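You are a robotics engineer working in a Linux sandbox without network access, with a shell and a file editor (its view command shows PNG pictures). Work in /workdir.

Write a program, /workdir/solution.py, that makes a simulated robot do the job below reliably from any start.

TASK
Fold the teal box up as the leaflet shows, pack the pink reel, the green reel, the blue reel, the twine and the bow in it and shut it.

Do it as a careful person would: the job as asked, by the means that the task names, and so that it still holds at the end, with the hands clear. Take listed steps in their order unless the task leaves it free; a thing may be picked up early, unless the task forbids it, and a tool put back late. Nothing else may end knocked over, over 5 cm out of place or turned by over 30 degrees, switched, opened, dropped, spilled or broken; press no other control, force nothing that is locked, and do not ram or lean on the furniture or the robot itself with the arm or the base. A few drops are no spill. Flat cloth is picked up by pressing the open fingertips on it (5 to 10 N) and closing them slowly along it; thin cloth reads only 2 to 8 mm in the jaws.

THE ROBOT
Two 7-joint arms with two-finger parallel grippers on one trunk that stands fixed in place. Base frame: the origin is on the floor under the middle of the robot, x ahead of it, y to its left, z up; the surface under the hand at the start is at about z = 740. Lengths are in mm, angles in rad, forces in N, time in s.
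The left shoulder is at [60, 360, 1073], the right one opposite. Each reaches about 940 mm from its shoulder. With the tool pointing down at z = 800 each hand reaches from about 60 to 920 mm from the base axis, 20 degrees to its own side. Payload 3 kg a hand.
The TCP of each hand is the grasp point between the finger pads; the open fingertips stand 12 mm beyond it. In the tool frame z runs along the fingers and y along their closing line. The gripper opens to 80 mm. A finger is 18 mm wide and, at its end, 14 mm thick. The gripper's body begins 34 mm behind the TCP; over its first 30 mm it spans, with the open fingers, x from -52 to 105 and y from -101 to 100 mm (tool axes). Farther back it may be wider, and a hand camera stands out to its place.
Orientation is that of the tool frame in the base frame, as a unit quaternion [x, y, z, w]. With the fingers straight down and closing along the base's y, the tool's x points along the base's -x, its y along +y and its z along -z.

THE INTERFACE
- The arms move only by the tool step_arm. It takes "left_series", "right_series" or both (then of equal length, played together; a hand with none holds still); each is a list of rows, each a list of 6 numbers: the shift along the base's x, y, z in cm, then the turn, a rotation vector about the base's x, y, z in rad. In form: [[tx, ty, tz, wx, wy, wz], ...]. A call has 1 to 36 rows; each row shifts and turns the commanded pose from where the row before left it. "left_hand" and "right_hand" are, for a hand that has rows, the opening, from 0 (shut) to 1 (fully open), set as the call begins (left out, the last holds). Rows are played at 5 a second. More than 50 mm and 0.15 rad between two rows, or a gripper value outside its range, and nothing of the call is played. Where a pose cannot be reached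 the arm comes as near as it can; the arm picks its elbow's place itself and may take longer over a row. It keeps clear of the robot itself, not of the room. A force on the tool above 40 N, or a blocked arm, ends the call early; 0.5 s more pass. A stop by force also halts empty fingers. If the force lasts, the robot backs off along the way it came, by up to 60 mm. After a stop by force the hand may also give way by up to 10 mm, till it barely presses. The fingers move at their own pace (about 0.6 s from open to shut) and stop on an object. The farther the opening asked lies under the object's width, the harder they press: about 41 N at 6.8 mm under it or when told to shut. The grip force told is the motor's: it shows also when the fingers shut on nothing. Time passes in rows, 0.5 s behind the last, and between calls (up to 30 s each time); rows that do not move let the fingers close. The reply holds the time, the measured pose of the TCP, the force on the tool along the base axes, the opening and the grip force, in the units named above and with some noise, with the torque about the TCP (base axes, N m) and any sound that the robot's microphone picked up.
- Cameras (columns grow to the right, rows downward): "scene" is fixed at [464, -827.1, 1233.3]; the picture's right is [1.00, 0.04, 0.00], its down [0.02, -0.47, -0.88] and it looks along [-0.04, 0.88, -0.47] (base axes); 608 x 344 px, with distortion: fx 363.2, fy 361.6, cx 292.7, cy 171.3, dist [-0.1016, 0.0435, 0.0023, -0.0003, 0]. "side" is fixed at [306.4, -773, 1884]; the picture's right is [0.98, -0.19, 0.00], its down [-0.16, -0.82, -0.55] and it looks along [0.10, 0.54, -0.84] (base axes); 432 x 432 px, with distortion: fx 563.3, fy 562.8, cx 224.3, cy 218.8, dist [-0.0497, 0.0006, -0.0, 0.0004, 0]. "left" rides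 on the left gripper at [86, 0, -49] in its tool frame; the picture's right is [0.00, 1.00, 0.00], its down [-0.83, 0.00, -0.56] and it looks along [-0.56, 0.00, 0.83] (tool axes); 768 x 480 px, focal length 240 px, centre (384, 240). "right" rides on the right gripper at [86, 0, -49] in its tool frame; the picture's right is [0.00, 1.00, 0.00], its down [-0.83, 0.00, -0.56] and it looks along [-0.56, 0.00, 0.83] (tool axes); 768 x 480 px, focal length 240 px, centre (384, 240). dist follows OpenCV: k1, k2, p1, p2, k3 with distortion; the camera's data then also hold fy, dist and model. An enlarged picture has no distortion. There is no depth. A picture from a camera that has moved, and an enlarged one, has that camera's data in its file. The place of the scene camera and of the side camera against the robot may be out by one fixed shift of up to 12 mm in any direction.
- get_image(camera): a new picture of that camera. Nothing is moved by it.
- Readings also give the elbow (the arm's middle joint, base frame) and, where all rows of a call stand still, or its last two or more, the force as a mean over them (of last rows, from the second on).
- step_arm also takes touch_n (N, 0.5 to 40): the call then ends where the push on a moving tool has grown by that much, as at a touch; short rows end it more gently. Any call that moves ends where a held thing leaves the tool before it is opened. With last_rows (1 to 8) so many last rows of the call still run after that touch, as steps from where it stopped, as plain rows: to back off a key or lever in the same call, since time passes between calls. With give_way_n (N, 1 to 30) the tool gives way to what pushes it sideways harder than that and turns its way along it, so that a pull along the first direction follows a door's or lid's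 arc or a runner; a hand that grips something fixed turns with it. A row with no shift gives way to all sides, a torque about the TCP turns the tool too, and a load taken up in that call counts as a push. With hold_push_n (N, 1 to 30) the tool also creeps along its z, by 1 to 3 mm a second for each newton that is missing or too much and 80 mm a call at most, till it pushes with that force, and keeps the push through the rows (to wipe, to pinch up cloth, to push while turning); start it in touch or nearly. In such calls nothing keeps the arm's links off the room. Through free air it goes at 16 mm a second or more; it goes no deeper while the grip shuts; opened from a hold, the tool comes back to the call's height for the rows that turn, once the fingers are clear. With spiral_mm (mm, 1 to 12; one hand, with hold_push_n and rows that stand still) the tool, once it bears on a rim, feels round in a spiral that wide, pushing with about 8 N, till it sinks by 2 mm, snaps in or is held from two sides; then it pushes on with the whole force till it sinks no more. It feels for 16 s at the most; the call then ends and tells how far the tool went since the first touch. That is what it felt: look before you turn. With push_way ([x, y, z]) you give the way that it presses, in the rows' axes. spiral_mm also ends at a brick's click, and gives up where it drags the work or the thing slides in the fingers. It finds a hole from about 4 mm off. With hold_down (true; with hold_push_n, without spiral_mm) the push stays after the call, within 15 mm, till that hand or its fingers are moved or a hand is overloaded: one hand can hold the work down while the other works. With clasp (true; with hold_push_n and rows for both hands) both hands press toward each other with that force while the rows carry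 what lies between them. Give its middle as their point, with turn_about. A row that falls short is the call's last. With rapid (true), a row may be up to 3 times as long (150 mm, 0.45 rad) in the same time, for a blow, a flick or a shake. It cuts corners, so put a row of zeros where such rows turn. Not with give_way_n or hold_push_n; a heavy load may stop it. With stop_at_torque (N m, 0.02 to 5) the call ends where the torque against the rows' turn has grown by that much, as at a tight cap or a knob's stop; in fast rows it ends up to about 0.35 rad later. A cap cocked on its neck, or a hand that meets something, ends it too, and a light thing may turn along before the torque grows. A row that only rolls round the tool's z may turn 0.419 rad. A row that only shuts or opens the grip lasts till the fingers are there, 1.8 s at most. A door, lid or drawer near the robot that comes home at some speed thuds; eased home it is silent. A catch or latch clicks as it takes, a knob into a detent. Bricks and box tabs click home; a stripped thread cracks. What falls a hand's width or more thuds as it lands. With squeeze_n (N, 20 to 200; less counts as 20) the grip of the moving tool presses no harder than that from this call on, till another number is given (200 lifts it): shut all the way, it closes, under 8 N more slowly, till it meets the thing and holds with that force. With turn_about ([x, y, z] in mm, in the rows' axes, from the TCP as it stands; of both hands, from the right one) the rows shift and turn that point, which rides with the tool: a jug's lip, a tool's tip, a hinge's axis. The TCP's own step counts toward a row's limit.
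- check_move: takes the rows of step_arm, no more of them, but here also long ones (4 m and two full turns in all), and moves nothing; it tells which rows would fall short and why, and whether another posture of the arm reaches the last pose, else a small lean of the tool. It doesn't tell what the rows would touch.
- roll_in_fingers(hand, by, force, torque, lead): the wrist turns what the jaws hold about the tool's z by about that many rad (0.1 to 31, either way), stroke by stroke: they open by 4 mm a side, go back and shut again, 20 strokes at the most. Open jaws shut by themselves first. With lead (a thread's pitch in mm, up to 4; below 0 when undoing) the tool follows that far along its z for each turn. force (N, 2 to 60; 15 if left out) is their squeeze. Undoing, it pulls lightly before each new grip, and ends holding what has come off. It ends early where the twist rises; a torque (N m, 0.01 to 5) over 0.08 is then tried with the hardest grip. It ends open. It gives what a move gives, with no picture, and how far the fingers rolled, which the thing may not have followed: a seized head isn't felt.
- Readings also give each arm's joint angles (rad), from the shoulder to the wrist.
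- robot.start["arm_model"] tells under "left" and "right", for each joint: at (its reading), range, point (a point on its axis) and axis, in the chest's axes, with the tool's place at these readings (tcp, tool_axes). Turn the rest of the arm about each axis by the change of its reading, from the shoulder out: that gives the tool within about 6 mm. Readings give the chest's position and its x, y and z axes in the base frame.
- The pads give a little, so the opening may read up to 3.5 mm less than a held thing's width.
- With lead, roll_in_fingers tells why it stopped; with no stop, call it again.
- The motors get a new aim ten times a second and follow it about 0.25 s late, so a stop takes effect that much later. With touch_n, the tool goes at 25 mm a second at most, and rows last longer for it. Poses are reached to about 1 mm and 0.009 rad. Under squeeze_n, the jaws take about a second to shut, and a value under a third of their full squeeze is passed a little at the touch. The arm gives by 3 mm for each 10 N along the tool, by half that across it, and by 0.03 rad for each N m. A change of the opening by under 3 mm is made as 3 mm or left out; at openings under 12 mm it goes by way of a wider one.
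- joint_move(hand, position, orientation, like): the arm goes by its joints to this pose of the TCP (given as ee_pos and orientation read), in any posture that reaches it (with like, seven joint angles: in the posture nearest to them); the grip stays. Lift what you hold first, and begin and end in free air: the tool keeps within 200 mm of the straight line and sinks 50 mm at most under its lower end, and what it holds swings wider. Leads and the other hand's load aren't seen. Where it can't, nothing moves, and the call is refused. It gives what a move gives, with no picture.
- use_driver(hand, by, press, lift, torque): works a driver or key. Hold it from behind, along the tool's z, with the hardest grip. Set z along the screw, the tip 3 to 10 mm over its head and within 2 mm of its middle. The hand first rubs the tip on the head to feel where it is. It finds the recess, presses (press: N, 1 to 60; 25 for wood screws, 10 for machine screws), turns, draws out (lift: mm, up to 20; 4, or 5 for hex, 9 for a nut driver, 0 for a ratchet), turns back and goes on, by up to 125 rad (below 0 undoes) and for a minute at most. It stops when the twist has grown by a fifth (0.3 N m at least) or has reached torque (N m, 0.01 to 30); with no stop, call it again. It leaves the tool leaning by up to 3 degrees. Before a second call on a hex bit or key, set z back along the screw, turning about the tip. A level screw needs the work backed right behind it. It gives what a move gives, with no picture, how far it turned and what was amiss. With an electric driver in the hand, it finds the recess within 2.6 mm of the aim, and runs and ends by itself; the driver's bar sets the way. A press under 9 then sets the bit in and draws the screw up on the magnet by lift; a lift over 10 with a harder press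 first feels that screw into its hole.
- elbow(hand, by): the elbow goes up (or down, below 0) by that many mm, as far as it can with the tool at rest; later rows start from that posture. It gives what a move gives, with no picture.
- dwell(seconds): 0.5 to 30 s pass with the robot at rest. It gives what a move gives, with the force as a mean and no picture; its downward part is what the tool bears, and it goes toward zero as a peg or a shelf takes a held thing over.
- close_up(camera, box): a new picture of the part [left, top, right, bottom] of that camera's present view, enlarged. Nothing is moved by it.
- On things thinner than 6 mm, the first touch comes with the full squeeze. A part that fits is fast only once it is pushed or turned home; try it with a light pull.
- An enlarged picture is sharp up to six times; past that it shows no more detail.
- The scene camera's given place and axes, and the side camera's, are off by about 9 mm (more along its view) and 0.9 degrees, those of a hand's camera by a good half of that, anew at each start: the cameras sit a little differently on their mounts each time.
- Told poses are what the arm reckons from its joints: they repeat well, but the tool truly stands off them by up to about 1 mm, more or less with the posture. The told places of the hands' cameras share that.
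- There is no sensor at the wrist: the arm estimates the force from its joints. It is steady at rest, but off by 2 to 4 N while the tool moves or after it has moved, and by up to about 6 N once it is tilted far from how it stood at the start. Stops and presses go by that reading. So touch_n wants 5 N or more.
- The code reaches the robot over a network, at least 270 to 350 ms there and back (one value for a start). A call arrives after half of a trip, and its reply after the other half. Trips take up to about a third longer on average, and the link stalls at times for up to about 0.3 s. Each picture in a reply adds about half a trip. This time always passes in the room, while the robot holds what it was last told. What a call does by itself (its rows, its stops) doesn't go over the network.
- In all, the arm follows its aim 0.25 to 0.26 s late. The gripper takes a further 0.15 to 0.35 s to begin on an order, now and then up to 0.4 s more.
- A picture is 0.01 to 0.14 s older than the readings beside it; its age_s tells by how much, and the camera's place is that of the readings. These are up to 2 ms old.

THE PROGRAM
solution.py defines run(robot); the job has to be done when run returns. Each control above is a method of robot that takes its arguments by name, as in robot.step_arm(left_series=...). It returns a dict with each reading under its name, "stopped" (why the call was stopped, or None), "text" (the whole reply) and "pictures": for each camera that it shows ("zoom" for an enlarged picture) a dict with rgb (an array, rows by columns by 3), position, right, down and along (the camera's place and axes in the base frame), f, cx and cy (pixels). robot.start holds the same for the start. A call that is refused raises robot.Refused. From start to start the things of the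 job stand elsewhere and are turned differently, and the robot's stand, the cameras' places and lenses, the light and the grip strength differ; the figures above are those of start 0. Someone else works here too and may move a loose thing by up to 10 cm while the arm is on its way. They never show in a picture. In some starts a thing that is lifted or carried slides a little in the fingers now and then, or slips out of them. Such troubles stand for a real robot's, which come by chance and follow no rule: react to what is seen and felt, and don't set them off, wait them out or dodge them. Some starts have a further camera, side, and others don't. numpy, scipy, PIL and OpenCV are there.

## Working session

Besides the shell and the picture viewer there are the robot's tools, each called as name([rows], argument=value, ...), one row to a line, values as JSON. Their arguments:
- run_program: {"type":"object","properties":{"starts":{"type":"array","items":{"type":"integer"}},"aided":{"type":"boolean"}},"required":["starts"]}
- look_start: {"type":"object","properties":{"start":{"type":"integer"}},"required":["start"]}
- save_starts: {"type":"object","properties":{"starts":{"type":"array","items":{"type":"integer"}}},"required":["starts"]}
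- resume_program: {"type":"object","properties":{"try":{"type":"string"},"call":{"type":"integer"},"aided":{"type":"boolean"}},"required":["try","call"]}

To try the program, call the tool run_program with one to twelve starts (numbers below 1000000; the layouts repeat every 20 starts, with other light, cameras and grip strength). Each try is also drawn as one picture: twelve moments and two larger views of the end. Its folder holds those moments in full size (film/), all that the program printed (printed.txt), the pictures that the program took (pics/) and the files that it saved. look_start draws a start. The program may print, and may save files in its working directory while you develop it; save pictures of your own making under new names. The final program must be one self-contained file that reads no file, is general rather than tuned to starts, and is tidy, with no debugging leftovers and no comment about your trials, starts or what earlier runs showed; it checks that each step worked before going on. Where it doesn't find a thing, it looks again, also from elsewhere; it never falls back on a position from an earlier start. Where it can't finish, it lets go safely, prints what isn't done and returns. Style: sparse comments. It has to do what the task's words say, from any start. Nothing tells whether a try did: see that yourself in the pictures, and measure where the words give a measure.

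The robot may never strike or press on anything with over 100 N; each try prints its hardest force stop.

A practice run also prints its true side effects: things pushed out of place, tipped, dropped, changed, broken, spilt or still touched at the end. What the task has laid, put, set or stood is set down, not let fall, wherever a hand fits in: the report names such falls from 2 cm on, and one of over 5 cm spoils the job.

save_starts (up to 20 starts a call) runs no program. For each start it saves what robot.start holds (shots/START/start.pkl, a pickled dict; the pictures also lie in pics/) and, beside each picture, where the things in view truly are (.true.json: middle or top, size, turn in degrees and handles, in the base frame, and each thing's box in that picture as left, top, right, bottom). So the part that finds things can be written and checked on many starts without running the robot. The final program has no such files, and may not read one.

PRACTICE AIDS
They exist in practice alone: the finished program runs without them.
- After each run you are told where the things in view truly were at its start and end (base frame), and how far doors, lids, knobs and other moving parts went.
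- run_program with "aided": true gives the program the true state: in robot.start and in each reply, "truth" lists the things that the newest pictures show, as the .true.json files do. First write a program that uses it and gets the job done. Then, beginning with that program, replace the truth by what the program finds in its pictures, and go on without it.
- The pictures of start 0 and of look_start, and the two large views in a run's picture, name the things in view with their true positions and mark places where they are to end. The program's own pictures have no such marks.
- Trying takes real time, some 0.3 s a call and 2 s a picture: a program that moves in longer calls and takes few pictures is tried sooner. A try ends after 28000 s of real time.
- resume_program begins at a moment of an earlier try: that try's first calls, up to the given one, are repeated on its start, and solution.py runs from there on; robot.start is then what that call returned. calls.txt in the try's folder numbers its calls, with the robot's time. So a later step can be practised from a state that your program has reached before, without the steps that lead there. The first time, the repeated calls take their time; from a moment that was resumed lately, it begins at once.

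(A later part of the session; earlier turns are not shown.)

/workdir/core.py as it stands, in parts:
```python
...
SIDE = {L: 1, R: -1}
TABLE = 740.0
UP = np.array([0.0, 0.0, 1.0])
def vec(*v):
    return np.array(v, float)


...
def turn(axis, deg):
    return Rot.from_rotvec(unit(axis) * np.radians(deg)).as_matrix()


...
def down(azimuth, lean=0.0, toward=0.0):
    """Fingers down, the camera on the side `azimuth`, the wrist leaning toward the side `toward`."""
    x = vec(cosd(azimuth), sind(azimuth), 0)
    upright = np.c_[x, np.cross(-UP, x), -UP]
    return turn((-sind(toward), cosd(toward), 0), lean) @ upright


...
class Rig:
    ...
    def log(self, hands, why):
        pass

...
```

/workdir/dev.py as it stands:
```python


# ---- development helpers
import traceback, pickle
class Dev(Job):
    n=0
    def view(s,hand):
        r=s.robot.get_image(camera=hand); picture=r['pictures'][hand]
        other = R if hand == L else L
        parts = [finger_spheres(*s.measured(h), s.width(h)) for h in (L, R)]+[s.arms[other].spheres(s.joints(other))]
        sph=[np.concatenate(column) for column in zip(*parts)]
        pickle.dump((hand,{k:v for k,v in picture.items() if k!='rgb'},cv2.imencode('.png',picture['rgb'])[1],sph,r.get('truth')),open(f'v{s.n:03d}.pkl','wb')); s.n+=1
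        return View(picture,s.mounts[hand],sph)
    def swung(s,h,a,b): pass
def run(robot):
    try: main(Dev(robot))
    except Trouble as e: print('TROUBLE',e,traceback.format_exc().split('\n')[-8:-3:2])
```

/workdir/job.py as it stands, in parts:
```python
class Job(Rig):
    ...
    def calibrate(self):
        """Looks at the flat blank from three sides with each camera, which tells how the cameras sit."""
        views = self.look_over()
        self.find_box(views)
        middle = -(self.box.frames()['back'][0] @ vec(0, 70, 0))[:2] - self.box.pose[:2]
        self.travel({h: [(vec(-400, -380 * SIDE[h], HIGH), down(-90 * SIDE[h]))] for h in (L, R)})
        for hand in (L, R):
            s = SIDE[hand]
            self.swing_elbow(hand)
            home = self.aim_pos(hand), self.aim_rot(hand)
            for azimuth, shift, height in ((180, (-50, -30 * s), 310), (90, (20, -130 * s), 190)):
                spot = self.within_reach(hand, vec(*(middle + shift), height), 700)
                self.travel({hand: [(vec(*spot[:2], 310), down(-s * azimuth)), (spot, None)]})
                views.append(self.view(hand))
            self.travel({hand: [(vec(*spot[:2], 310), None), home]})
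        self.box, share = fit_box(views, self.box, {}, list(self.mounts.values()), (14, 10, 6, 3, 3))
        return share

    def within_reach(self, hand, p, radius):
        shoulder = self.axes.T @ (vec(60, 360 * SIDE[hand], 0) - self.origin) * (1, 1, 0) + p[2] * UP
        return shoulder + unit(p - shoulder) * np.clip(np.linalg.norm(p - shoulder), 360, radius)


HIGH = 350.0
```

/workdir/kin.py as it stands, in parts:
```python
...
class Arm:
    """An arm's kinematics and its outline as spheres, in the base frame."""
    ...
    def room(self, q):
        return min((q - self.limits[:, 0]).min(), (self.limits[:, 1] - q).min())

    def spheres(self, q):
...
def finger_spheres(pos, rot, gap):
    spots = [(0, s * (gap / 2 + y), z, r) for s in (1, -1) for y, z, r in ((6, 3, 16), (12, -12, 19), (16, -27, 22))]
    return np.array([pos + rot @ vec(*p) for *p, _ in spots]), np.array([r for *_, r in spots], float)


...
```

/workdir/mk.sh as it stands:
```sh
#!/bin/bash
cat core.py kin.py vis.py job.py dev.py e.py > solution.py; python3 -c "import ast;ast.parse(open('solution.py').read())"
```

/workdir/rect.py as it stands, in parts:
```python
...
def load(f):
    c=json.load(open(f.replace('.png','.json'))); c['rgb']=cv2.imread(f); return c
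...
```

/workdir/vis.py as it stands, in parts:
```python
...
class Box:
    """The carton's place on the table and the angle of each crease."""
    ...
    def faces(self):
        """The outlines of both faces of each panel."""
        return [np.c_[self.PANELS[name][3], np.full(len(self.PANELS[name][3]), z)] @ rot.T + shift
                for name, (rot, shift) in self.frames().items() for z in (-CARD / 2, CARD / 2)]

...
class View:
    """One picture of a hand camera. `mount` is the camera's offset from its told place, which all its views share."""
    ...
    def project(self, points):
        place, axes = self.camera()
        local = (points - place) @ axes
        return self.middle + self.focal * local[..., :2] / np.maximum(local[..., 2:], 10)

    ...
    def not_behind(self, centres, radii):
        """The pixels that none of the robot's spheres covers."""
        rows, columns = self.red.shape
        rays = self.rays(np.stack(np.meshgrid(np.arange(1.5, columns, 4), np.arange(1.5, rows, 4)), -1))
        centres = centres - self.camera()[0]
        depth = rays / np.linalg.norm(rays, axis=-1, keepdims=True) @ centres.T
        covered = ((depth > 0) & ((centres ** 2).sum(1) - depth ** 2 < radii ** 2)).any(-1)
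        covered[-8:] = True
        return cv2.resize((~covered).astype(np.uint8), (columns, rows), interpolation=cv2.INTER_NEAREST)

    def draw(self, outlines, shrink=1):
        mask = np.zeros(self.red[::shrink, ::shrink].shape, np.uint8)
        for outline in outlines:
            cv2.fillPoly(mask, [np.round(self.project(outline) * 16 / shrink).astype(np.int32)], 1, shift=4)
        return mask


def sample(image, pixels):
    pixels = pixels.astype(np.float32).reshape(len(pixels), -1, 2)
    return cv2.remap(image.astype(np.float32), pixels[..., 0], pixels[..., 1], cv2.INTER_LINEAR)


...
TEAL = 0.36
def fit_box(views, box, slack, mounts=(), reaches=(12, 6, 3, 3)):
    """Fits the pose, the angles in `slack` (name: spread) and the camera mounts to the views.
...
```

View /workdir/pics/top.png

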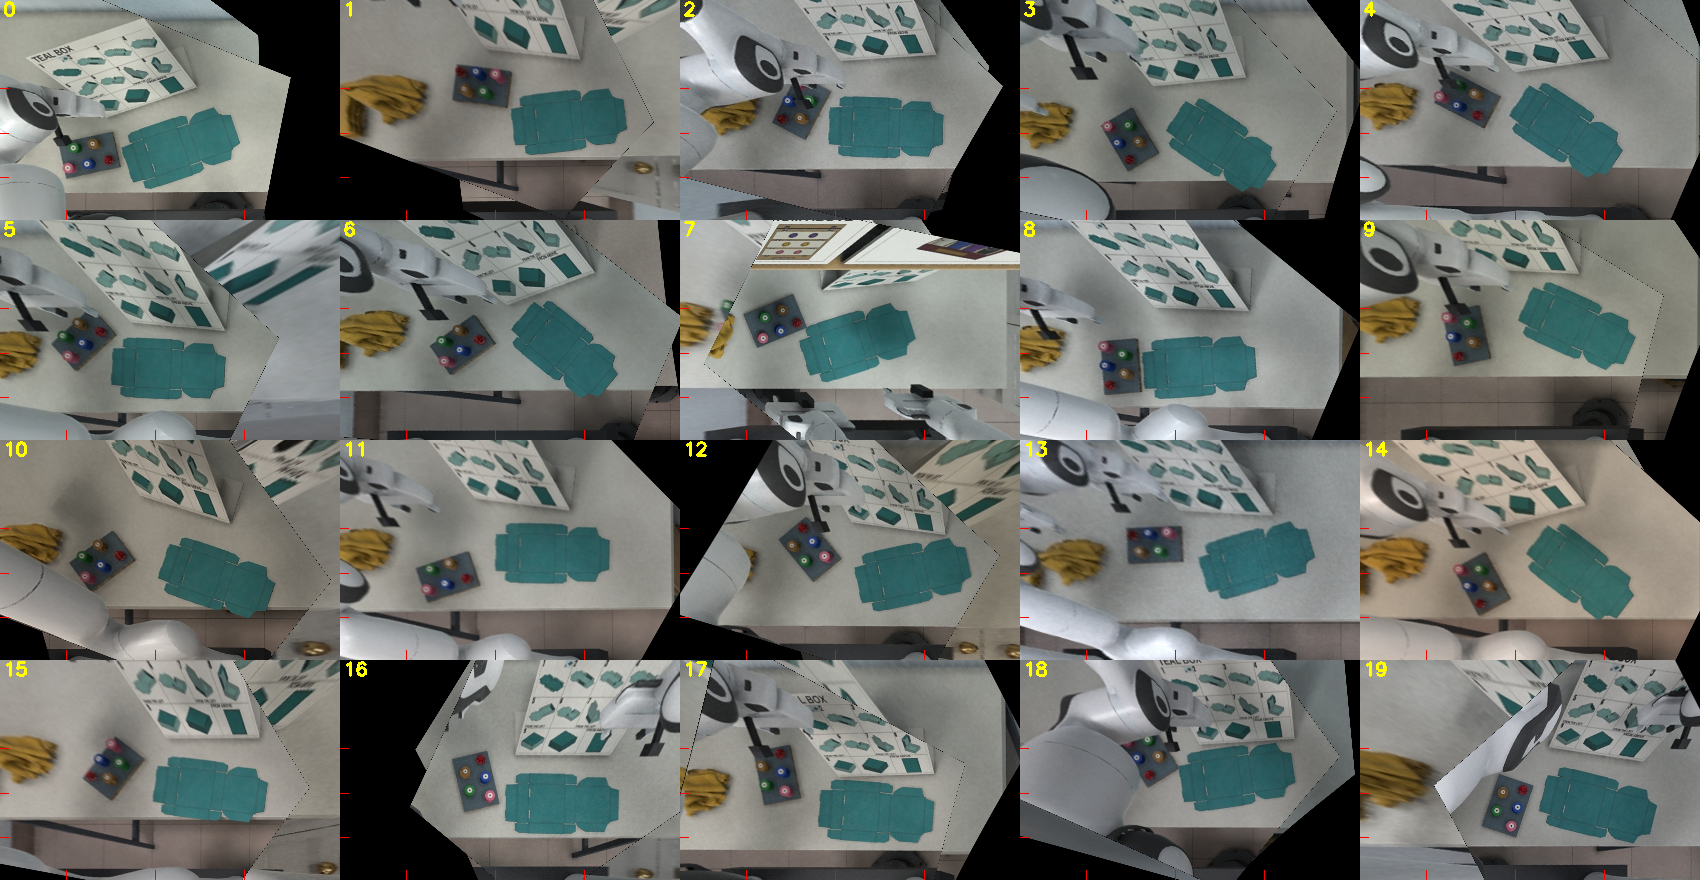

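```bash
cd /workdir && cat > off.py <<'EOF'
import pickle,glob,json,sys,time
for f in ('core','kin','vis'): exec(open(f'/workdir/{f}.py').read())
np.set_printoptions(precision=2,suppress=True,linewidth=170)
def loadv(path,mounts=None):
    hand,cam,png,sph,truth=pickle.load(open(path,'rb'))[:5]
    cam=dict(cam,rgb=cv2.imdecode(png,1))
    v=View(cam,(mounts or {}).get(hand,np.zeros(6)),sph); v.hand=hand; v.truth=truth; v.raw=cam['rgb']
    return v
def startv(s,hand):
    S=pickle.load(open(f'/workdir/shots/{s}/start.pkl','rb'))
    other=R if hand==L else L
    pose=lambda h:(np.array(S[h+'_ee_pos']),Rot.from_quat(S[h+'_orientation']).as_matrix())
    parts=[finger_spheres(*pose(h),80) for h in (L,R)]+[Arm(S,other).spheres(np.array(S[other+'_joint angles']))]
    v=View(S['pictures'][hand],np.zeros(6),[np.concatenate(c) for c in zip(*parts)]); v.hand=hand; v.raw=S['pictures'][hand]['rgb']
    return v
def save(ims,cols,name='pics/m.png'):
    ims=[np.ascontiguousarray(i) for i in ims]
    while len(ims)%cols: ims.append(np.zeros_like(ims[0]))
    cv2.imwrite(name,np.vstack([np.hstack(ims[i:i+cols]) for i in range(0,len(ims),cols)])[...,::-1])
EOF
cat > t2.py <<'EOF'
exec(open('off.py').read())
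ims=[]
for r in (21,26,39):
    for k in (0,1):
        v=loadv(f'runs/060_start{r}/v00{k}.pkl'); im=v.raw.copy(); im[v.open==0]//=2; ims.append(im)
save(ims,2)
EOF
python3 t2.py
```

```text
(no output)
```

View /workdir/pics/m.png

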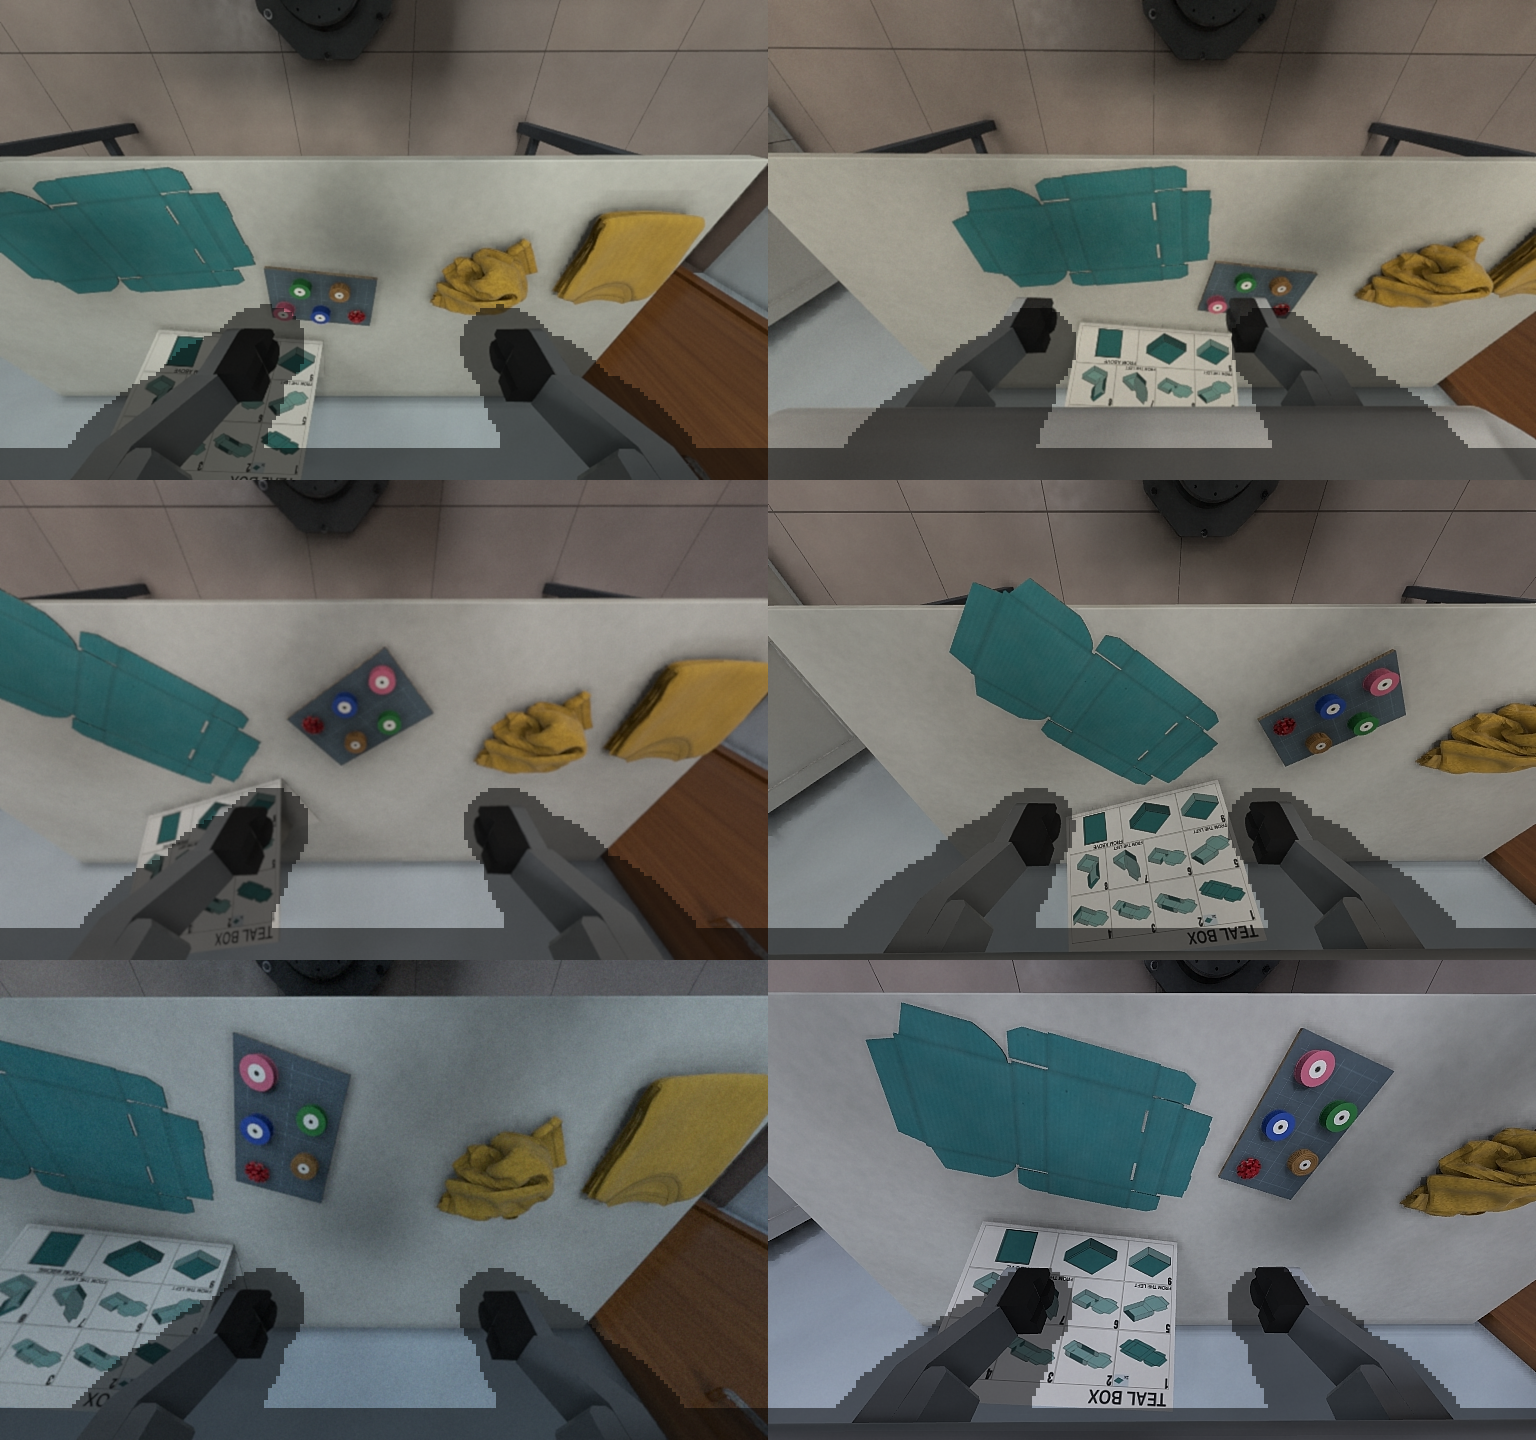

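```bash
cd /workdir && cat > t3.py <<'EOF'
exec(open('off.py').read())
for s in range(20):
    S=pickle.load(open(f'shots/{s}/start.pkl','rb')); o=[]
    for h in (L,R):
        p=np.array(S[h+'_ee_pos']); r=Rot.from_quat(S[h+'_orientation']).as_matrix(); c=S['pictures'][h]
        o.append(f"{(r.T@(np.array(c['position'])-p)).round(0)} {(r.T@np.array(c['along'])).round(2)} f{c['f']:.0f} {c['rgb'].shape[:2]}")
    T={t['name']:t for f in glob.glob(f'shots/{s}/pics/*.true.json') for t in json.load(open(f))['things']}
    print(s,*o,[n for n in T if not n.startswith('teal')] if s in(0,7) else '')
print({k:v for k,v in T.items() if not k.startswith('teal box ')})
EOF
python3 t3.py; grep -n "left\"\|\"position" runs/060_start21/pics/*right*.json | head -3; python3 - <<'EOF'
import pickle
for r in (21,26,39):
    for k in (0,1):
        h,c,*_=pickle.load(open(f'/workdir/runs/060_start{r}/v00{k}.pkl','rb')); print(r,h,c)
EOF
```

```text
0 [ 86.  -2. -48.] [-0.56  0.    0.83] f240 (480, 768) [ 87.   0. -49.] [-0.56  0.    0.83] f240 (480, 768) ['pink reel', 'green reel', 'blue reel', 'twine', 'bow', 'box leaflet', 'gift wrap work board']
1 [ 86.  -1. -49.] [-0.56 -0.    0.83] f240 (480, 768) [ 87.  -0. -48.] [-0.56 -0.    0.83] f240 (480, 768) 
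2 [ 87.   1. -49.] [-0.56 -0.    0.83] f240 (480, 768) [ 86.   1. -49.] [-0.56 -0.    0.83] f240 (480, 768) 
3 [ 87.   1. -48.] [-0.56 -0.    0.83] f240 (480, 768) [ 86.   0. -49.] [-0.56 -0.    0.83] f240 (480, 768) 
4 [ 86.  -1. -49.] [-0.56 -0.    0.83] f240 (480, 768) [ 86.  -0. -49.] [-0.56  0.    0.83] f240 (480, 768) 
5 [ 87.   1. -49.] [-0.56 -0.    0.83] f240 (480, 768) [ 85.   0. -48.] [-0.56  0.    0.83] f240 (480, 768) 
6 [ 85.  -0. -49.] [-0.56 -0.    0.83] f240 (480, 768) [ 87.  -1. -49.] [-0.56 -0.    0.83] f240 (480, 768) 
7 [ 87.   0. -49.] [-0.56 -0.    0.83] f240 (480, 768) [ 86.   1. -48.] [-0.56 -0.    0.83] f240 (480, 768) ['pink reel', 'green reel', 'blue reel', 'twine', 'bow']
8 [ 85.   1. -49.] [-0.56  0.    0.83] f240 (480, 768) [ 86.  -1. -49.] [-0.56  0.    0.83] f240 (480, 768) 
9 [ 85.   1. -49.] [-0.56  0.    0.83] f240 (480, 768) [ 86.  -1. -48.] [-0.56  0.    0.83] f240 (480, 768) 
10 [ 87.   0. -49.] [-0.56  0.    0.83] f240 (480, 768) [ 85.   0. -48.] [-0.56 -0.    0.83] f240 (480, 768) 
11 [ 87.   1. -49.] [-0.56 -0.    0.83] f240 (480, 768) [ 85.   0. -49.] [-0.56 -0.    0.83] f240 (480, 768) 
12 [ 85.   1. -49.] [-0.56  0.    0.83] f240 (480, 768) [ 86.  -1. -49.] [-0.56  0.    0.83] f240 (480, 768) 
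13 [ 85.   1. -48.] [-0.56  0.    0.83] f240 (480, 768) [ 86.  -1. -48.] [-0.56  0.    0.83] f240 (480, 768) 
14 [ 85.   0. -49.] [-0.56  0.    0.83] f240 (480, 768) [ 86.  -1. -48.] [-0.56  0.    0.83] f240 (480, 768) 
15 [ 85.   0. -49.] [-0.56 -0.    0.83] f240 (480, 768) [ 86.  -1. -49.] [-0.56  0.    0.83] f240 (480, 768) 
16 [ 86.   1. -48.] [-0.56 -0.    0.83] f240 (480, 768) [ 85.  -1. -49.] [-0.56  0.    0.83] f240 (480, 768) 
17 [ 85.  -1. -49.] [-0.56  0.    0.83] f240 (480, 768) [ 87.  -0. -48.] [-0.56  0.    0.83] f240 (480, 768) 
18 [ 85.   1. -49.] [-0.56  0.    0.83] f240 (480, 768) [ 86.  -1. -48.] [-0.56  0.    0.83] f240 (480, 768) 
19 [ 86.   1. -49.] [-0.56  0.    0.83] f240 (480, 768) [ 85.  -1. -48.] [-0.56 -0.    0.83] f240 (480, 768) 
{'teal box': {'name': 'teal box', 'centre': [437.0, -295.0, 741.0], 'size': [173.0, 163.0, 3.0], 'yaw': 166.0, 'tilt': 0, 'foot_top_z': [740.0, 743.0], 'box': [0, 0, 96, 149]}, 'pink reel': {'name': 'pink reel', 'centre': [330.0, 28.0, 757.0], 'size': [44.0, 44.0, 19.0], 'yaw': -109.0, 'tilt': 0, 'foot_top_z': [748.0, 767.0]}, 'green reel': {'name': 'green reel', 'centre': [395.0, 90.0, 757.0], 'size': [44.0, 44.0, 19.0], 'yaw': -109.0, 'tilt': 0, 'foot_top_z': [748.0, 767.0], 'box': [305, 0, 350, 20]}, 'blue reel': {'name': 'blue reel', 'centre': [409.0, 1.0, 757.0], 'size': [44.0, 44.0, 19.0], 'yaw': -109.0, 'tilt': 0, 'foot_top_z': [748.0, 767.0], 'box': [204, 0, 263, 39]}, 'twine': {'name': 'twine', 'centre': [475.0, 64.0, 757.0], 'size': [44.0, 44.0, 19.0], 'yaw': -109.0, 'tilt': 0, 'foot_top_z': [748.0, 767.0], 'box': [289, 64, 333, 112]}, 'bow': {'name': 'bow', 'centre': [489.0, -26.0, 757.0], 'size': [44.0, 44.0, 19.0], 'yaw': -109.0, 'tilt': 0, 'foot_top_z': [748.0, 767.0], 'box': [218, 81, 257, 124]}, 'box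 leaflet': {'name': 'box leaflet', 'centre': [743.0, -363.0, 873.0], 'size': [420.0, 193.0, 265.0], 'yaw': -99.0, 'tilt': 0, 'foot_top_z': [740.0, 1005.0], 'box': [0, 211, 235, 454]}, 'gift wrap work board': {'name': 'gift wrap work board', 'centre': [422.0, 39.0, 744.0], 'size': [160.0, 240.0, 8.0], 'yaw': -109.0, 'tilt': 0, 'foot_top_z': [740.0, 748.0], 'box': [197, 0, 370, 165]}}
runs/060_start21/pics/000_right.json:1:{"position": [395.1, -272.3, 1127.2], "right": [-0.0028, 1.0, 0.0003], "down": [0.8271, 0.0021, 0.562], "along": [0.562, 0.0018, -0.8271], "f": 240.0, "cx": 384.0, "cy": 240.0, "age_s": 0.037}
runs/060_start21/pics/003_right.json:1:{"position": [284.6, -201.0, 1138.2], "right": [-0.0023, 1.0, 0.0003], "down": [0.8271, 0.0018, 0.562], "along": [0.562, 0.0015, -0.8271], "f": 240.0, "cx": 384.0, "cy": 240.0, "age_s": 0.038}
runs/060_start21/pics/017_right.json:1:{"position": [692.5, -365.3, 1097.0], "right": [-0.0027, -1.0, -0.0011], "down": [-0.8258, 0.0017, 0.5641], "along": [-0.5641, 0.0025, -0.8258], "f": 240.0, "cx": 384.0, "cy": 240.0, "age_s": 0.028}
21 left {'position': array([ 285.3,  200.5, 1138.7]), 'right': array([-0.0011,  1.    ,  0.0014]), 'down': array([8.269e-01, 1.000e-04, 5.622e-01]), 'along': array([ 0.5622,  0.0018, -0.8269]), 'f': 240.0, 'cx': 384.0, 'cy': 240.0, 'age_s': 0.045}
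21 right {'position': array([ 284.6, -201. , 1138.2]), 'right': array([-2.3e-03,  1.0e+00,  3.0e-04]), 'down': array([0.8271, 0.0018, 0.562 ]), 'along': array([ 0.562 ,  0.0015, -0.8271]), 'f': 240.0, 'cx': 384.0, 'cy': 240.0, 'age_s': 0.038}
26 left {'position': array([ 284. ,  198.5, 1138.7]), 'right': array([-0.0012,  1.    ,  0.0013]), 'down': array([8.285e-01, 3.000e-04, 5.600e-01]), 'along': array([ 0.56  ,  0.0018, -0.8285]), 'f': 240.0, 'cx': 384.0, 'cy': 240.0, 'age_s': 0.053}
26 right {'position': array([ 284. , -199.7, 1138.5]), 'right': array([3.0e-04, 1.0e+00, 1.4e-03]), 'down': array([ 0.8276, -0.001 ,  0.5612]), 'along': array([ 0.5612,  0.001 , -0.8276]), 'f': 240.0, 'cx': 384.0, 'cy': 240.0, 'age_s': 0.036}
39 left {'position': array([ 282.4,  200.6, 1137.9]), 'right': array([-0.0025,  1.    , -0.0041]), 'down': array([0.8269, 0.0044, 0.5624]), 'along': array([ 0.5624, -0.002 , -0.8269]), 'f': 240.0, 'cx': 384.0, 'cy': 240.0, 'age_s': 0.042}
39 right {'position': array([ 284.4, -199.7, 1138.4]), 'right': array([-5.0e-04,  1.0e+00, -2.5e-03]), 'down': array([0.828 , 0.0018, 0.5607]), 'along': array([ 0.5607, -0.0017, -0.828 ]), 'f': 240.0, 'cx': 384.0, 'cy': 240.0, 'age_s': 0.046}
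```

```bash
cd /workdir && sed -i 's/covered\[-8:\] = True/covered[-25:] = True/' vis.py && cat > room.py <<'EOF'


def disc(radius):
    return cv2.getStructuringElement(cv2.MORPH_ELLIPSE, (2 * radius + 1, 2 * radius + 1))


def hull(mask):
    filled = np.zeros(mask.shape, np.uint8)
    if mask.any():
        cv2.fillConvexPoly(filled, cv2.convexHull(cv2.findNonZero(mask.astype(np.uint8))), 1)
    return filled > 0


def largest(mask):
    count, labels, stats, _ = cv2.connectedComponentsWithStats(mask.astype(np.uint8), connectivity=4)
    return labels == 1 + stats[1:, cv2.CC_STAT_AREA].argmax() if count > 1 else labels > 0


def opened(mask, radius):
    return cv2.morphologyEx(mask.astype(np.uint8), cv2.MORPH_OPEN, disc(radius)) > 0


def grown(mask, radius):
    return cv2.dilate(mask.astype(np.uint8), disc(radius)) > 0


class Room:
    """A map of the table. For each cell it tells how far it is to the table's edge, to any thing and to a tall one."""

    CELL, CORNER, SHAPE = 4.0, vec(150, -760), (210, 320)

    def __init__(self, views, box):
        cells = np.stack(np.indices(self.SHAPE), -1) * self.CELL + self.CORNER
        cells = np.concatenate([cells, np.full((*self.SHAPE, 1), TABLE)], -1)
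        table, slate, carton = np.zeros((3, *self.SHAPE), bool)
        for view in views:
            pixels = view.project(cells)
            seen = sample(view.open, pixels) > 0.99
            covered = sample(view.draw(box.faces()), pixels) > 0.5
            logs = cv2.GaussianBlur(np.log(view.rgb + 6), (0, 0), 1.0)
            steep = np.hypot(*np.gradient(logs[..., 1]))
            logs = sample(logs, pixels)
            tint = logs - logs[..., 1:2] * (1, 0, 1)
            around = grown(covered, 9) & ~grown(covered, 3) & seen
            if around.sum() < 200:
                continue
            red, light, blue = np.moveaxis(tint - np.median(tint[around], 0), -1, 0)
            table |= opened(seen & (np.hypot(red, blue) < 0.07) & (light > -0.7) & (sample(steep, pixels) < 0.02), 2)
            slate |= seen & (blue - red > 0.12) & (light < -0.25) & (sample(view.teal, pixels) < TEAL) & ~grown(covered, 2)
            carton |= covered & seen
        self.dbg = table, slate, carton
        free = largest(opened(table | grown(carton, 4), 6))
        top = hull(largest(opened(table & free, 3) | (grown(carton, 4) & hull(opened(table & free, 6)))))
        board = grown(hull(largest(opened(slate & top, 3))), 6)
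        self.to_edge = self.distance(~top)
        self.to_thing = self.distance(top & ~free)
        self.to_tall = self.distance(opened(top & ~free & ~board, 3))

    def distance(self, mask):
        return self.CELL * cv2.distanceTransform((~mask).astype(np.uint8), cv2.DIST_L2, 5)

    def read(self, table, points):
        cell = np.round((points[..., :2] - self.CORNER) / self.CELL).astype(int)
        return table[cell[..., 0].clip(0, self.SHAPE[0] - 1), cell[..., 1].clip(0, self.SHAPE[1] - 1)]
EOF
sed -i "s/('core','kin','vis')/('core','kin','vis','room')/" off.py
cat >> off.py <<'EOF'
def truth(s):
    return {t['name']:t for f in glob.glob(f'/workdir/shots/{s%20}/pics/*.true.json') for t in json.load(open(f))['things']}
def tbox(s):
    b=truth(s)['teal box']; return Box((*b['centre'][:2],b['yaw']))
def roompic(room,s=None):
    im=np.zeros((*room.SHAPE,3),np.uint8); im[room.to_edge>0]=(170,170,170); im[room.to_thing==0]=(60,60,220); im[room.to_tall==0]=(220,60,60)
    if hasattr(room,'dbg'): im[room.dbg[2]]=im[room.dbg[2]]//2+np.array((0,70,70),np.uint8)
    if s is not None:
        T=truth(s)
        for n,col in (('box leaflet',(255,255,0)),('gift wrap work board',(0,255,0))):
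            if n not in T: continue
            t=T[n]; c=vec(*t['centre'][:2]); r=turn(UP,t['yaw'])[:2,:2]
            P=np.array([c+r@(vec(a,b)*t['size'][:2]/2) for a,b in ((1,1),(1,-1),(-1,-1),(-1,1))])
            cv2.polylines(im,[np.round((P-room.CORNER)/4)[:,::-1].astype(np.int32)],True,col)
    return np.ascontiguousarray(im[::-1,::-1])
EOF
cat > t2.py <<'EOF'
exec(open('off.py').read())
ims=[]
for r in (21,26,39):
    mounts={h:np.zeros(6) for h in (L,R)}
    vs=[loadv(f,mounts) for f in sorted(glob.glob(f'runs/060_start{r}/v*.pkl'))]
    box,q=fit_box(vs,tbox(r),{},list(mounts.values()),(14,10,6,3,3))
    t=time.time(); room=Room(vs,box); print(time.time()-t)
    ims.append(roompic(room,r))
    for k in (0,1): ims.append(np.repeat(room.dbg[k][::-1,::-1,None],3,2).astype(np.uint8)*255)
save(ims,3)
EOF
python3 t2.py
```

```text
0.10405659675598145
0.1019432544708252
0.03797793388366699
```

View /workdir/pics/m.png

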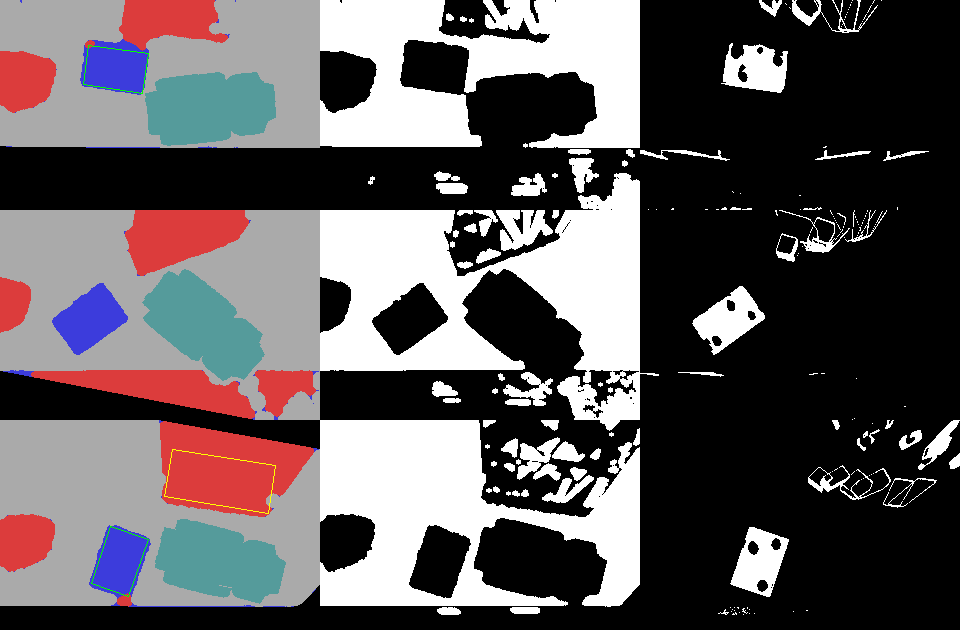

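```bash
cd /workdir && python3 - <<'EOF'
s=open('job.py').read()
s=s.replace("vec(-400, -380 * SIDE[h], HIGH), down(-90 * SIDE[h]))]","vec(-400, -430 * SIDE[h], HIGH), down(-90 * SIDE[h]))]")
s=s.replace("""                spot = self.within_reach(hand, vec(*(middle + shift), height), 700)
""","""                x, y = middle + shift
                spot = self.within_reach(hand, vec(x, s * min(s * y, 170), height), 700)
""")
open('job.py','w').write(s)
s=open('room.py').read()
a=s.index("        free = largest("); b=s.index("        self.to_edge")
s=s[:a]+"""        table[:largest(opened(table, 4)).any(1).argmax()] = False
        free = largest(opened(table | grown(carton, 4), 6))
        top = hull(table & free)
        board = grown(hull(largest(opened(slate & top, 3))), 4)
        count, labels = cv2.connectedComponents(opened(top & ~free & ~board, 6).astype(np.uint8))
        tall = np.any([hull(labels == n) for n in range(1, count)] + [np.zeros(self.SHAPE)], 0)
"""+s[b:]
s=s.replace("self.distance(opened(top & ~free & ~board, 3))","self.distance(tall & ~free | tall & ~grown(carton, 4))")
open('room.py','w').write(s)
EOF
sed -i 's/vis.py job.py/vis.py room.py job.py/' mk.sh
cat > e.py <<'EOF'
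def main(g):
    q=g.calibrate(); print(g.box.pose.round(1),round(q,2),round(g.least))
EOF
./mk.sh
```

```text
(no output)
```

run_program(starts=[40,43,44,47,48,51,52,54,56,57,58,59], aided=true)

```text
start 40: the program ran to its end; ended at 36 s after 15 calls; force stops 0; side effects: none; picture: runs/061_start40/film.png
truly, at the start (base frame, mm): teal box middle [425.0, -58.0, 741.0], turned -162.0 degrees; pink reel middle [356.0, 350.0, 757.0], turned -168.0 degrees; teal box inside top [425.0, -59.0, 743.0], turned -162.0 degrees; green reel middle [443.0, 326.0, 757.0], turned -168.0 degrees; blue reel middle [373.0, 268.0, 757.0], turned -168.0 degrees; twine middle [460.0, 243.0, 757.0], turned -168.0 degrees; bow middle [391.0, 186.0, 757.0], turned -168.0 degrees; teal box left front ear middle [495.0, 79.0, 741.0], turned to -0.0 degrees (shut 90.0, open 0.0); teal box left side middle [529.0, -23.0, 741.0], turned to 0.0 degrees (shut 90.0, open 0.0); teal box front wall middle [392.0, 42.0, 741.0], turned to -0.0 degrees (shut 90.0, open 0.0); yellow t-shirt middle [502.0, 609.0, 770.0], its own corners (two of the hem, then the upper outer ends) [[471.0, 596.0, 751.0], [496.0, 592.0, 741.0], [561.0, 524.0, 741.0], [478.0, 709.0, 742.0]], the middle of its top edge [547.0, 626.0, 742.0], 22% lying open; teal box wall top middle [383.0, 68.0, 741.0], turned to -0.0 degrees (shut 90.0, open 0.0); teal box inner wall middle [375.0, 93.0, 741.0], turned to 0.0 degrees (shut 90.0, open 0.0); gift wrap work board middle [412.0, 276.0, 744.0], turned -168.0 degrees; box leaflet middle [735.0, 32.0, 873.0], turned -72.0 degrees; teal box left back ear middle [562.0, -123.0, 741.0], turned to 0.0 degrees (shut 90.0, open 0.0)
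truly, at the end (base frame, mm): teal box middle [425.0, -58.0, 741.0], turned -162.0 degrees; pink reel middle [356.0, 350.0, 757.0], turned -168.0 degrees; teal box inside top [425.0, -59.0, 743.0], turned -162.0 degrees; green reel middle [443.0, 326.0, 757.0], turned -168.0 degrees; blue reel middle [373.0, 268.0, 757.0], turned -168.0 degrees; twine middle [460.0, 243.0, 757.0], turned -168.0 degrees; bow middle [391.0, 186.0, 757.0], turned -168.0 degrees; teal box right lid wing middle [395.0, -287.0, 741.0], turned to 0.0 degrees (shut 90.0, open 0.0); teal box lid flap middle [519.0, -343.0, 741.0], turned to 0.0 degrees (shut 90.0, open 0.0); gift wrap work board middle [412.0, 276.0, 744.0], turned -168.0 degrees; yellow t-shirt middle [502.0, 609.0, 770.0], its own corners (two of the hem, then the upper outer ends) [[471.0, 596.0, 751.0], [496.0, 592.0, 741.0], [561.0, 524.0, 741.0], [478.0, 709.0, 742.0]], the middle of its top edge [547.0, 626.0, 742.0], 22% lying open; teal box lid middle [489.0, -253.0, 741.0], turned to 0.0 degrees (shut 90.0, open 0.0); teal box right back ear middle [353.0, -192.0, 741.0], turned to 0.0 degrees (shut 90.0, open 0.0); teal box left lid wing middle [585.0, -224.0, 741.0], turned to 0.0 degrees (shut 90.0, open 0.0); teal box back wall middle [458.0, -158.0, 741.0], turned to -0.0 degrees (shut 90.0, open 0.0)
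truly, parts that move: teal box left front ear turns from 90 (shut) to 0 (open) degrees: -0 at the start, -0 to -0 on the way, -0 at the end; teal box left side turns from 90 (shut) to 0 (open) degrees: 0 at the start, 0 to 0 on the way, 0 at the end; teal box front wall turns from 90 (shut) to 0 (open) degrees: -0 at the start, -0 to -0 on the way, -0 at the end; teal box wall top turns from 90 (shut) to 0 (open) degrees: -0 at the start, -0 to -0 on the way, -0 at the end; teal box inner wall turns from 90 (shut) to 0 (open) degrees: 0 at the start, 0 to 0 on the way, 0 at the end; teal box left back ear turns from 90 (shut) to 0 (open) degrees: 0 at the start, 0 to 0 on the way, 0 at the end; teal box right back ear turns from 90 (shut) to 0 (open) degrees: 0 at the start, 0 to 0 on the way, 0 at the end; teal box right lid wing turns from 90 (shut) to 0 (open) degrees: 0 at the start, 0 to 0 on the way, 0 at the end
[424.9 -59.  198.1] 0.98 171

start 43: the program ran to its end; ended at 36 s after 15 calls; force stops 0; side effects: none; picture: runs/061_start43/film.png
truly, at the start (base frame, mm): teal box middle [490.0, -158.0, 741.0], turned 146.0 degrees; pink reel middle [535.0, 273.0, 757.0], turned 121.0 degrees; teal box inside top [489.0, -160.0, 743.0], turned 146.0 degrees; green reel middle [539.0, 183.0, 757.0], turned 121.0 degrees; blue reel middle [463.0, 231.0, 757.0], turned 121.0 degrees; twine middle [467.0, 140.0, 757.0], turned 121.0 degrees; bow middle [390.0, 188.0, 757.0], turned 121.0 degrees; teal box left front ear middle [641.0, -130.0, 741.0], turned to -0.0 degrees (shut 90.0, open 0.0); teal box front wall middle [548.0, -71.0, 741.0], turned to -0.0 degrees (shut 90.0, open 0.0); teal box wall top middle [563.0, -48.0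, 741.0], turned to -0.0 degrees (shut 90.0, open 0.0); yellow t-shirt middle [551.0, 559.0, 770.0], its own corners (two of the hem, then the upper outer ends) [[521.0, 547.0, 751.0], [546.0, 542.0, 741.0], [611.0, 474.0, 741.0], [528.0, 660.0, 742.0]], the middle of its top edge [597.0, 577.0, 742.0], 22% lying open; teal box inner wall middle [578.0, -26.0, 741.0], turned to 0.0 degrees (shut 90.0, open 0.0); box leaflet middle [838.0, -109.0, 873.0], turned -85.0 degrees; teal box left side middle [581.0, -219.0, 741.0], turned to 0.0 degrees (shut 90.0, open 0.0); gift wrap work board middle [483.0, 196.0, 744.0], turned 121.0 degrees; teal box right front ear middle [458.0, -8.0, 741.0], turned to -0.0 degrees (shut 90.0, open 0.0)
truly, at the end (base frame, mm): teal box middle [490.0, -158.0, 741.0], turned 146.0 degrees; pink reel middle [535.0, 273.0, 757.0], turned 121.0 degrees; teal box inside top [489.0, -160.0, 743.0], turned 146.0 degrees; green reel middle [539.0, 183.0, 757.0], turned 121.0 degrees; blue reel middle [463.0, 231.0, 757.0], turned 121.0 degrees; twine middle [467.0, 140.0, 757.0], turned 121.0 degrees; bow middle [390.0, 188.0, 757.0], turned 121.0 degrees; teal box left lid wing middle [457.0, -387.0, 741.0], turned to 0.0 degrees (shut 90.0, open 0.0); teal box lid flap middle [323.0, -408.0, 741.0], turned to 0.0 degrees (shut 90.0, open 0.0); teal box lid middle [376.0, -329.0, 741.0], turned to -0.0 degrees (shut 90.0, open 0.0); yellow t-shirt middle [551.0, 559.0, 770.0], its own corners (two of the hem, then the upper outer ends) [[521.0, 547.0, 751.0], [546.0, 542.0, 741.0], [611.0, 474.0, 741.0], [528.0, 660.0, 742.0]], the middle of its top edge [597.0, 577.0, 742.0], 22% lying open; teal box left back ear middle [523.0, -306.0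, 741.0], turned to 0.0 degrees (shut 90.0, open 0.0); teal box back wall middle [431.0, -246.0, 741.0], turned to -0.0 degrees (shut 90.0, open 0.0); teal box right lid wing middle [291.0, -276.0, 741.0], turned to 0.0 degrees (shut 90.0, open 0.0); gift wrap work board middle [483.0, 196.0, 744.0], turned 121.0 degrees; teal box right back ear middle [340.0, -184.0, 741.0], turned to 0.0 degrees (shut 90.0, open 0.0)
truly, parts that move: teal box left front ear turns from 90 (shut) to 0 (open) degrees: -0 at the start, -0 to -0 on the way, -0 at the end; teal box front wall turns from 90 (shut) to 0 (open) degrees: -0 at the start, -0 to -0 on the way, -0 at the end; teal box wall top turns from 90 (shut) to 0 (open) degrees: -0 at the start, -0 to -0 on the way, -0 at the end; teal box inner wall turns from 90 (shut) to 0 (open) degrees: 0 at the start, 0 to 0 on the way, 0 at the end; teal box left side turns from 90 (shut) to 0 (open) degrees: 0 at the start, 0 to 0 on the way, 0 at the end; teal box right front ear turns from 90 (shut) to 0 (open) degrees: -0 at the start, -0 to -0 on the way, -0 at the end; teal box right back ear turns from 90 (shut) to 0 (open) degrees: 0 at the start, 0 to 0 on the way, 0 at the end; teal box back wall turns from 90 (shut) to 0 (open) degrees: -0 at the start, -0 to -0 on the way, -0 at the end
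[ 488.1 -159.3  146.7] 0.97 121

start 44: the program ran to its end; ended at 37 s after 16 calls; force stops 0; side effects: none; picture: runs/061_start44/film.png
truly, at the start (base frame, mm): teal box middle [536.0, -190.0, 741.0], turned 147.0 degrees; pink reel middle [636.0, 279.0, 757.0], turned 153.0 degrees; teal box inside top [535.0, -191.0, 743.0], turned 147.0 degrees; green reel middle [689.0, 205.0, 757.0], turned 153.0 degrees; blue reel middle [598.0, 204.0, 757.0], turned 153.0 degrees; twine middle [651.0, 130.0, 757.0], turned 153.0 degrees; bow middle [560.0, 129.0, 757.0], turned 153.0 degrees; gift wrap work board middle [634.0, 186.0, 744.0], turned 153.0 degrees; teal box left side middle [629.0, -249.0, 741.0], turned to 0.0 degrees (shut 90.0, open 0.0); teal box left back ear middle [572.0, -337.0, 741.0], turned to 0.0 degrees (shut 90.0, open 0.0); teal box left front ear middle [687.0, -159.0, 741.0], turned to -0.0 degrees (shut 90.0, open 0.0); box leaflet middle [887.0, -214.0, 873.0], turned -81.0 degrees; teal box back wall middle [480.0, -279.0, 741.0], turned to -0.0 degrees (shut 90.0, open 0.0); teal box front wall middle [593.0, -101.0, 741.0], turned to -0.0 degrees (shut 90.0, open 0.0); teal box wall top middle [608.0, -79.0, 741.0], turned to -0.0 degrees (shut 90.0, open 0.0); yellow t-shirt middle [602.0, 509.0, 770.0], its own corners (two of the hem, then the upper outer ends) [[571.0, 496.0, 751.0], [596.0, 492.0, 741.0], [661.0, 424.0, 741.0], [578.0, 609.0, 742.0]], the middle of its top edge [647.0, 526.0, 742.0], 22% lying open
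truly, at the end (base frame, mm): teal box middle [536.0, -190.0, 741.0], turned 147.0 degrees; pink reel middle [636.0, 279.0, 757.0], turned 153.0 degrees; teal box inside top [535.0, -191.0, 743.0], turned 147.0 degrees; green reel middle [689.0, 205.0, 757.0], turned 153.0 degrees; blue reel middle [598.0, 204.0, 757.0], turned 153.0 degrees; twine middle [651.0, 130.0, 757.0], turned 153.0 degrees; bow middle [560.0, 129.0, 757.0], turned 153.0 degrees; teal box lid flap middle [374.0, -443.0, 741.0], turned to 0.0 degrees (shut 90.0, open 0.0); teal box lid middle [426.0, -363.0, 741.0], turned to -0.0 degrees (shut 90.0, open 0.0); teal box left lid wing middle [508.0, -419.0, 741.0], turned to 0.0 degrees (shut 90.0, open 0.0); teal box right lid wing middle [340.0, -311.0, 741.0], turned to 0.0 degrees (shut 90.0, open 0.0); yellow t-shirt middle [602.0, 509.0, 770.0], its own corners (two of the hem, then the upper outer ends) [[571.0, 496.0, 751.0], [596.0, 492.0, 741.0], [661.0, 424.0, 741.0], [578.0, 609.0, 742.0]], the middle of its top edge [647.0, 526.0, 742.0], 22% lying open; teal box back wall middle [480.0, -279.0, 741.0], turned to -0.0 degrees (shut 90.0, open 0.0); teal box left back ear middle [572.0, -337.0, 741.0], turned to 0.0 degrees (shut 90.0, open 0.0); teal box right back ear middle [387.0, -219.0, 741.0], turned to 0.0 degrees (shut 90.0, open 0.0)
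truly, parts that move: teal box left side turns from 90 (shut) to 0 (open) degrees: 0 at the start, 0 to 0 on the way, 0 at the end; teal box left back ear turns from 90 (shut) to 0 (open) degrees: 0 at the start, 0 to 0 on the way, 0 at the end; teal box left front ear turns from 90 (shut) to 0 (open) degrees: -0 at the start, -0 to -0 on the way, -0 at the end; teal box back wall turns from 90 (shut) to 0 (open) degrees: -0 at the start, -0 to -0 on the way, -0 at the end; teal box front wall turns from 90 (shut) to 0 (open) degrees: -0 at the start, -0 to -0 on the way, -0 at the end; teal box wall top turns from 90 (shut) to 0 (open) degrees: -0 at the start, -0 to -0 on the way, -0 at the end; teal box right back ear turns from 90 (shut) to 0 (open) degrees: 0 at the start, 0 to 0 on the way, 0 at the end; teal box right side turns from 90 (shut) to 0 (open) degrees: 0 at the start, 0 to 0 on the way, 0 at the end
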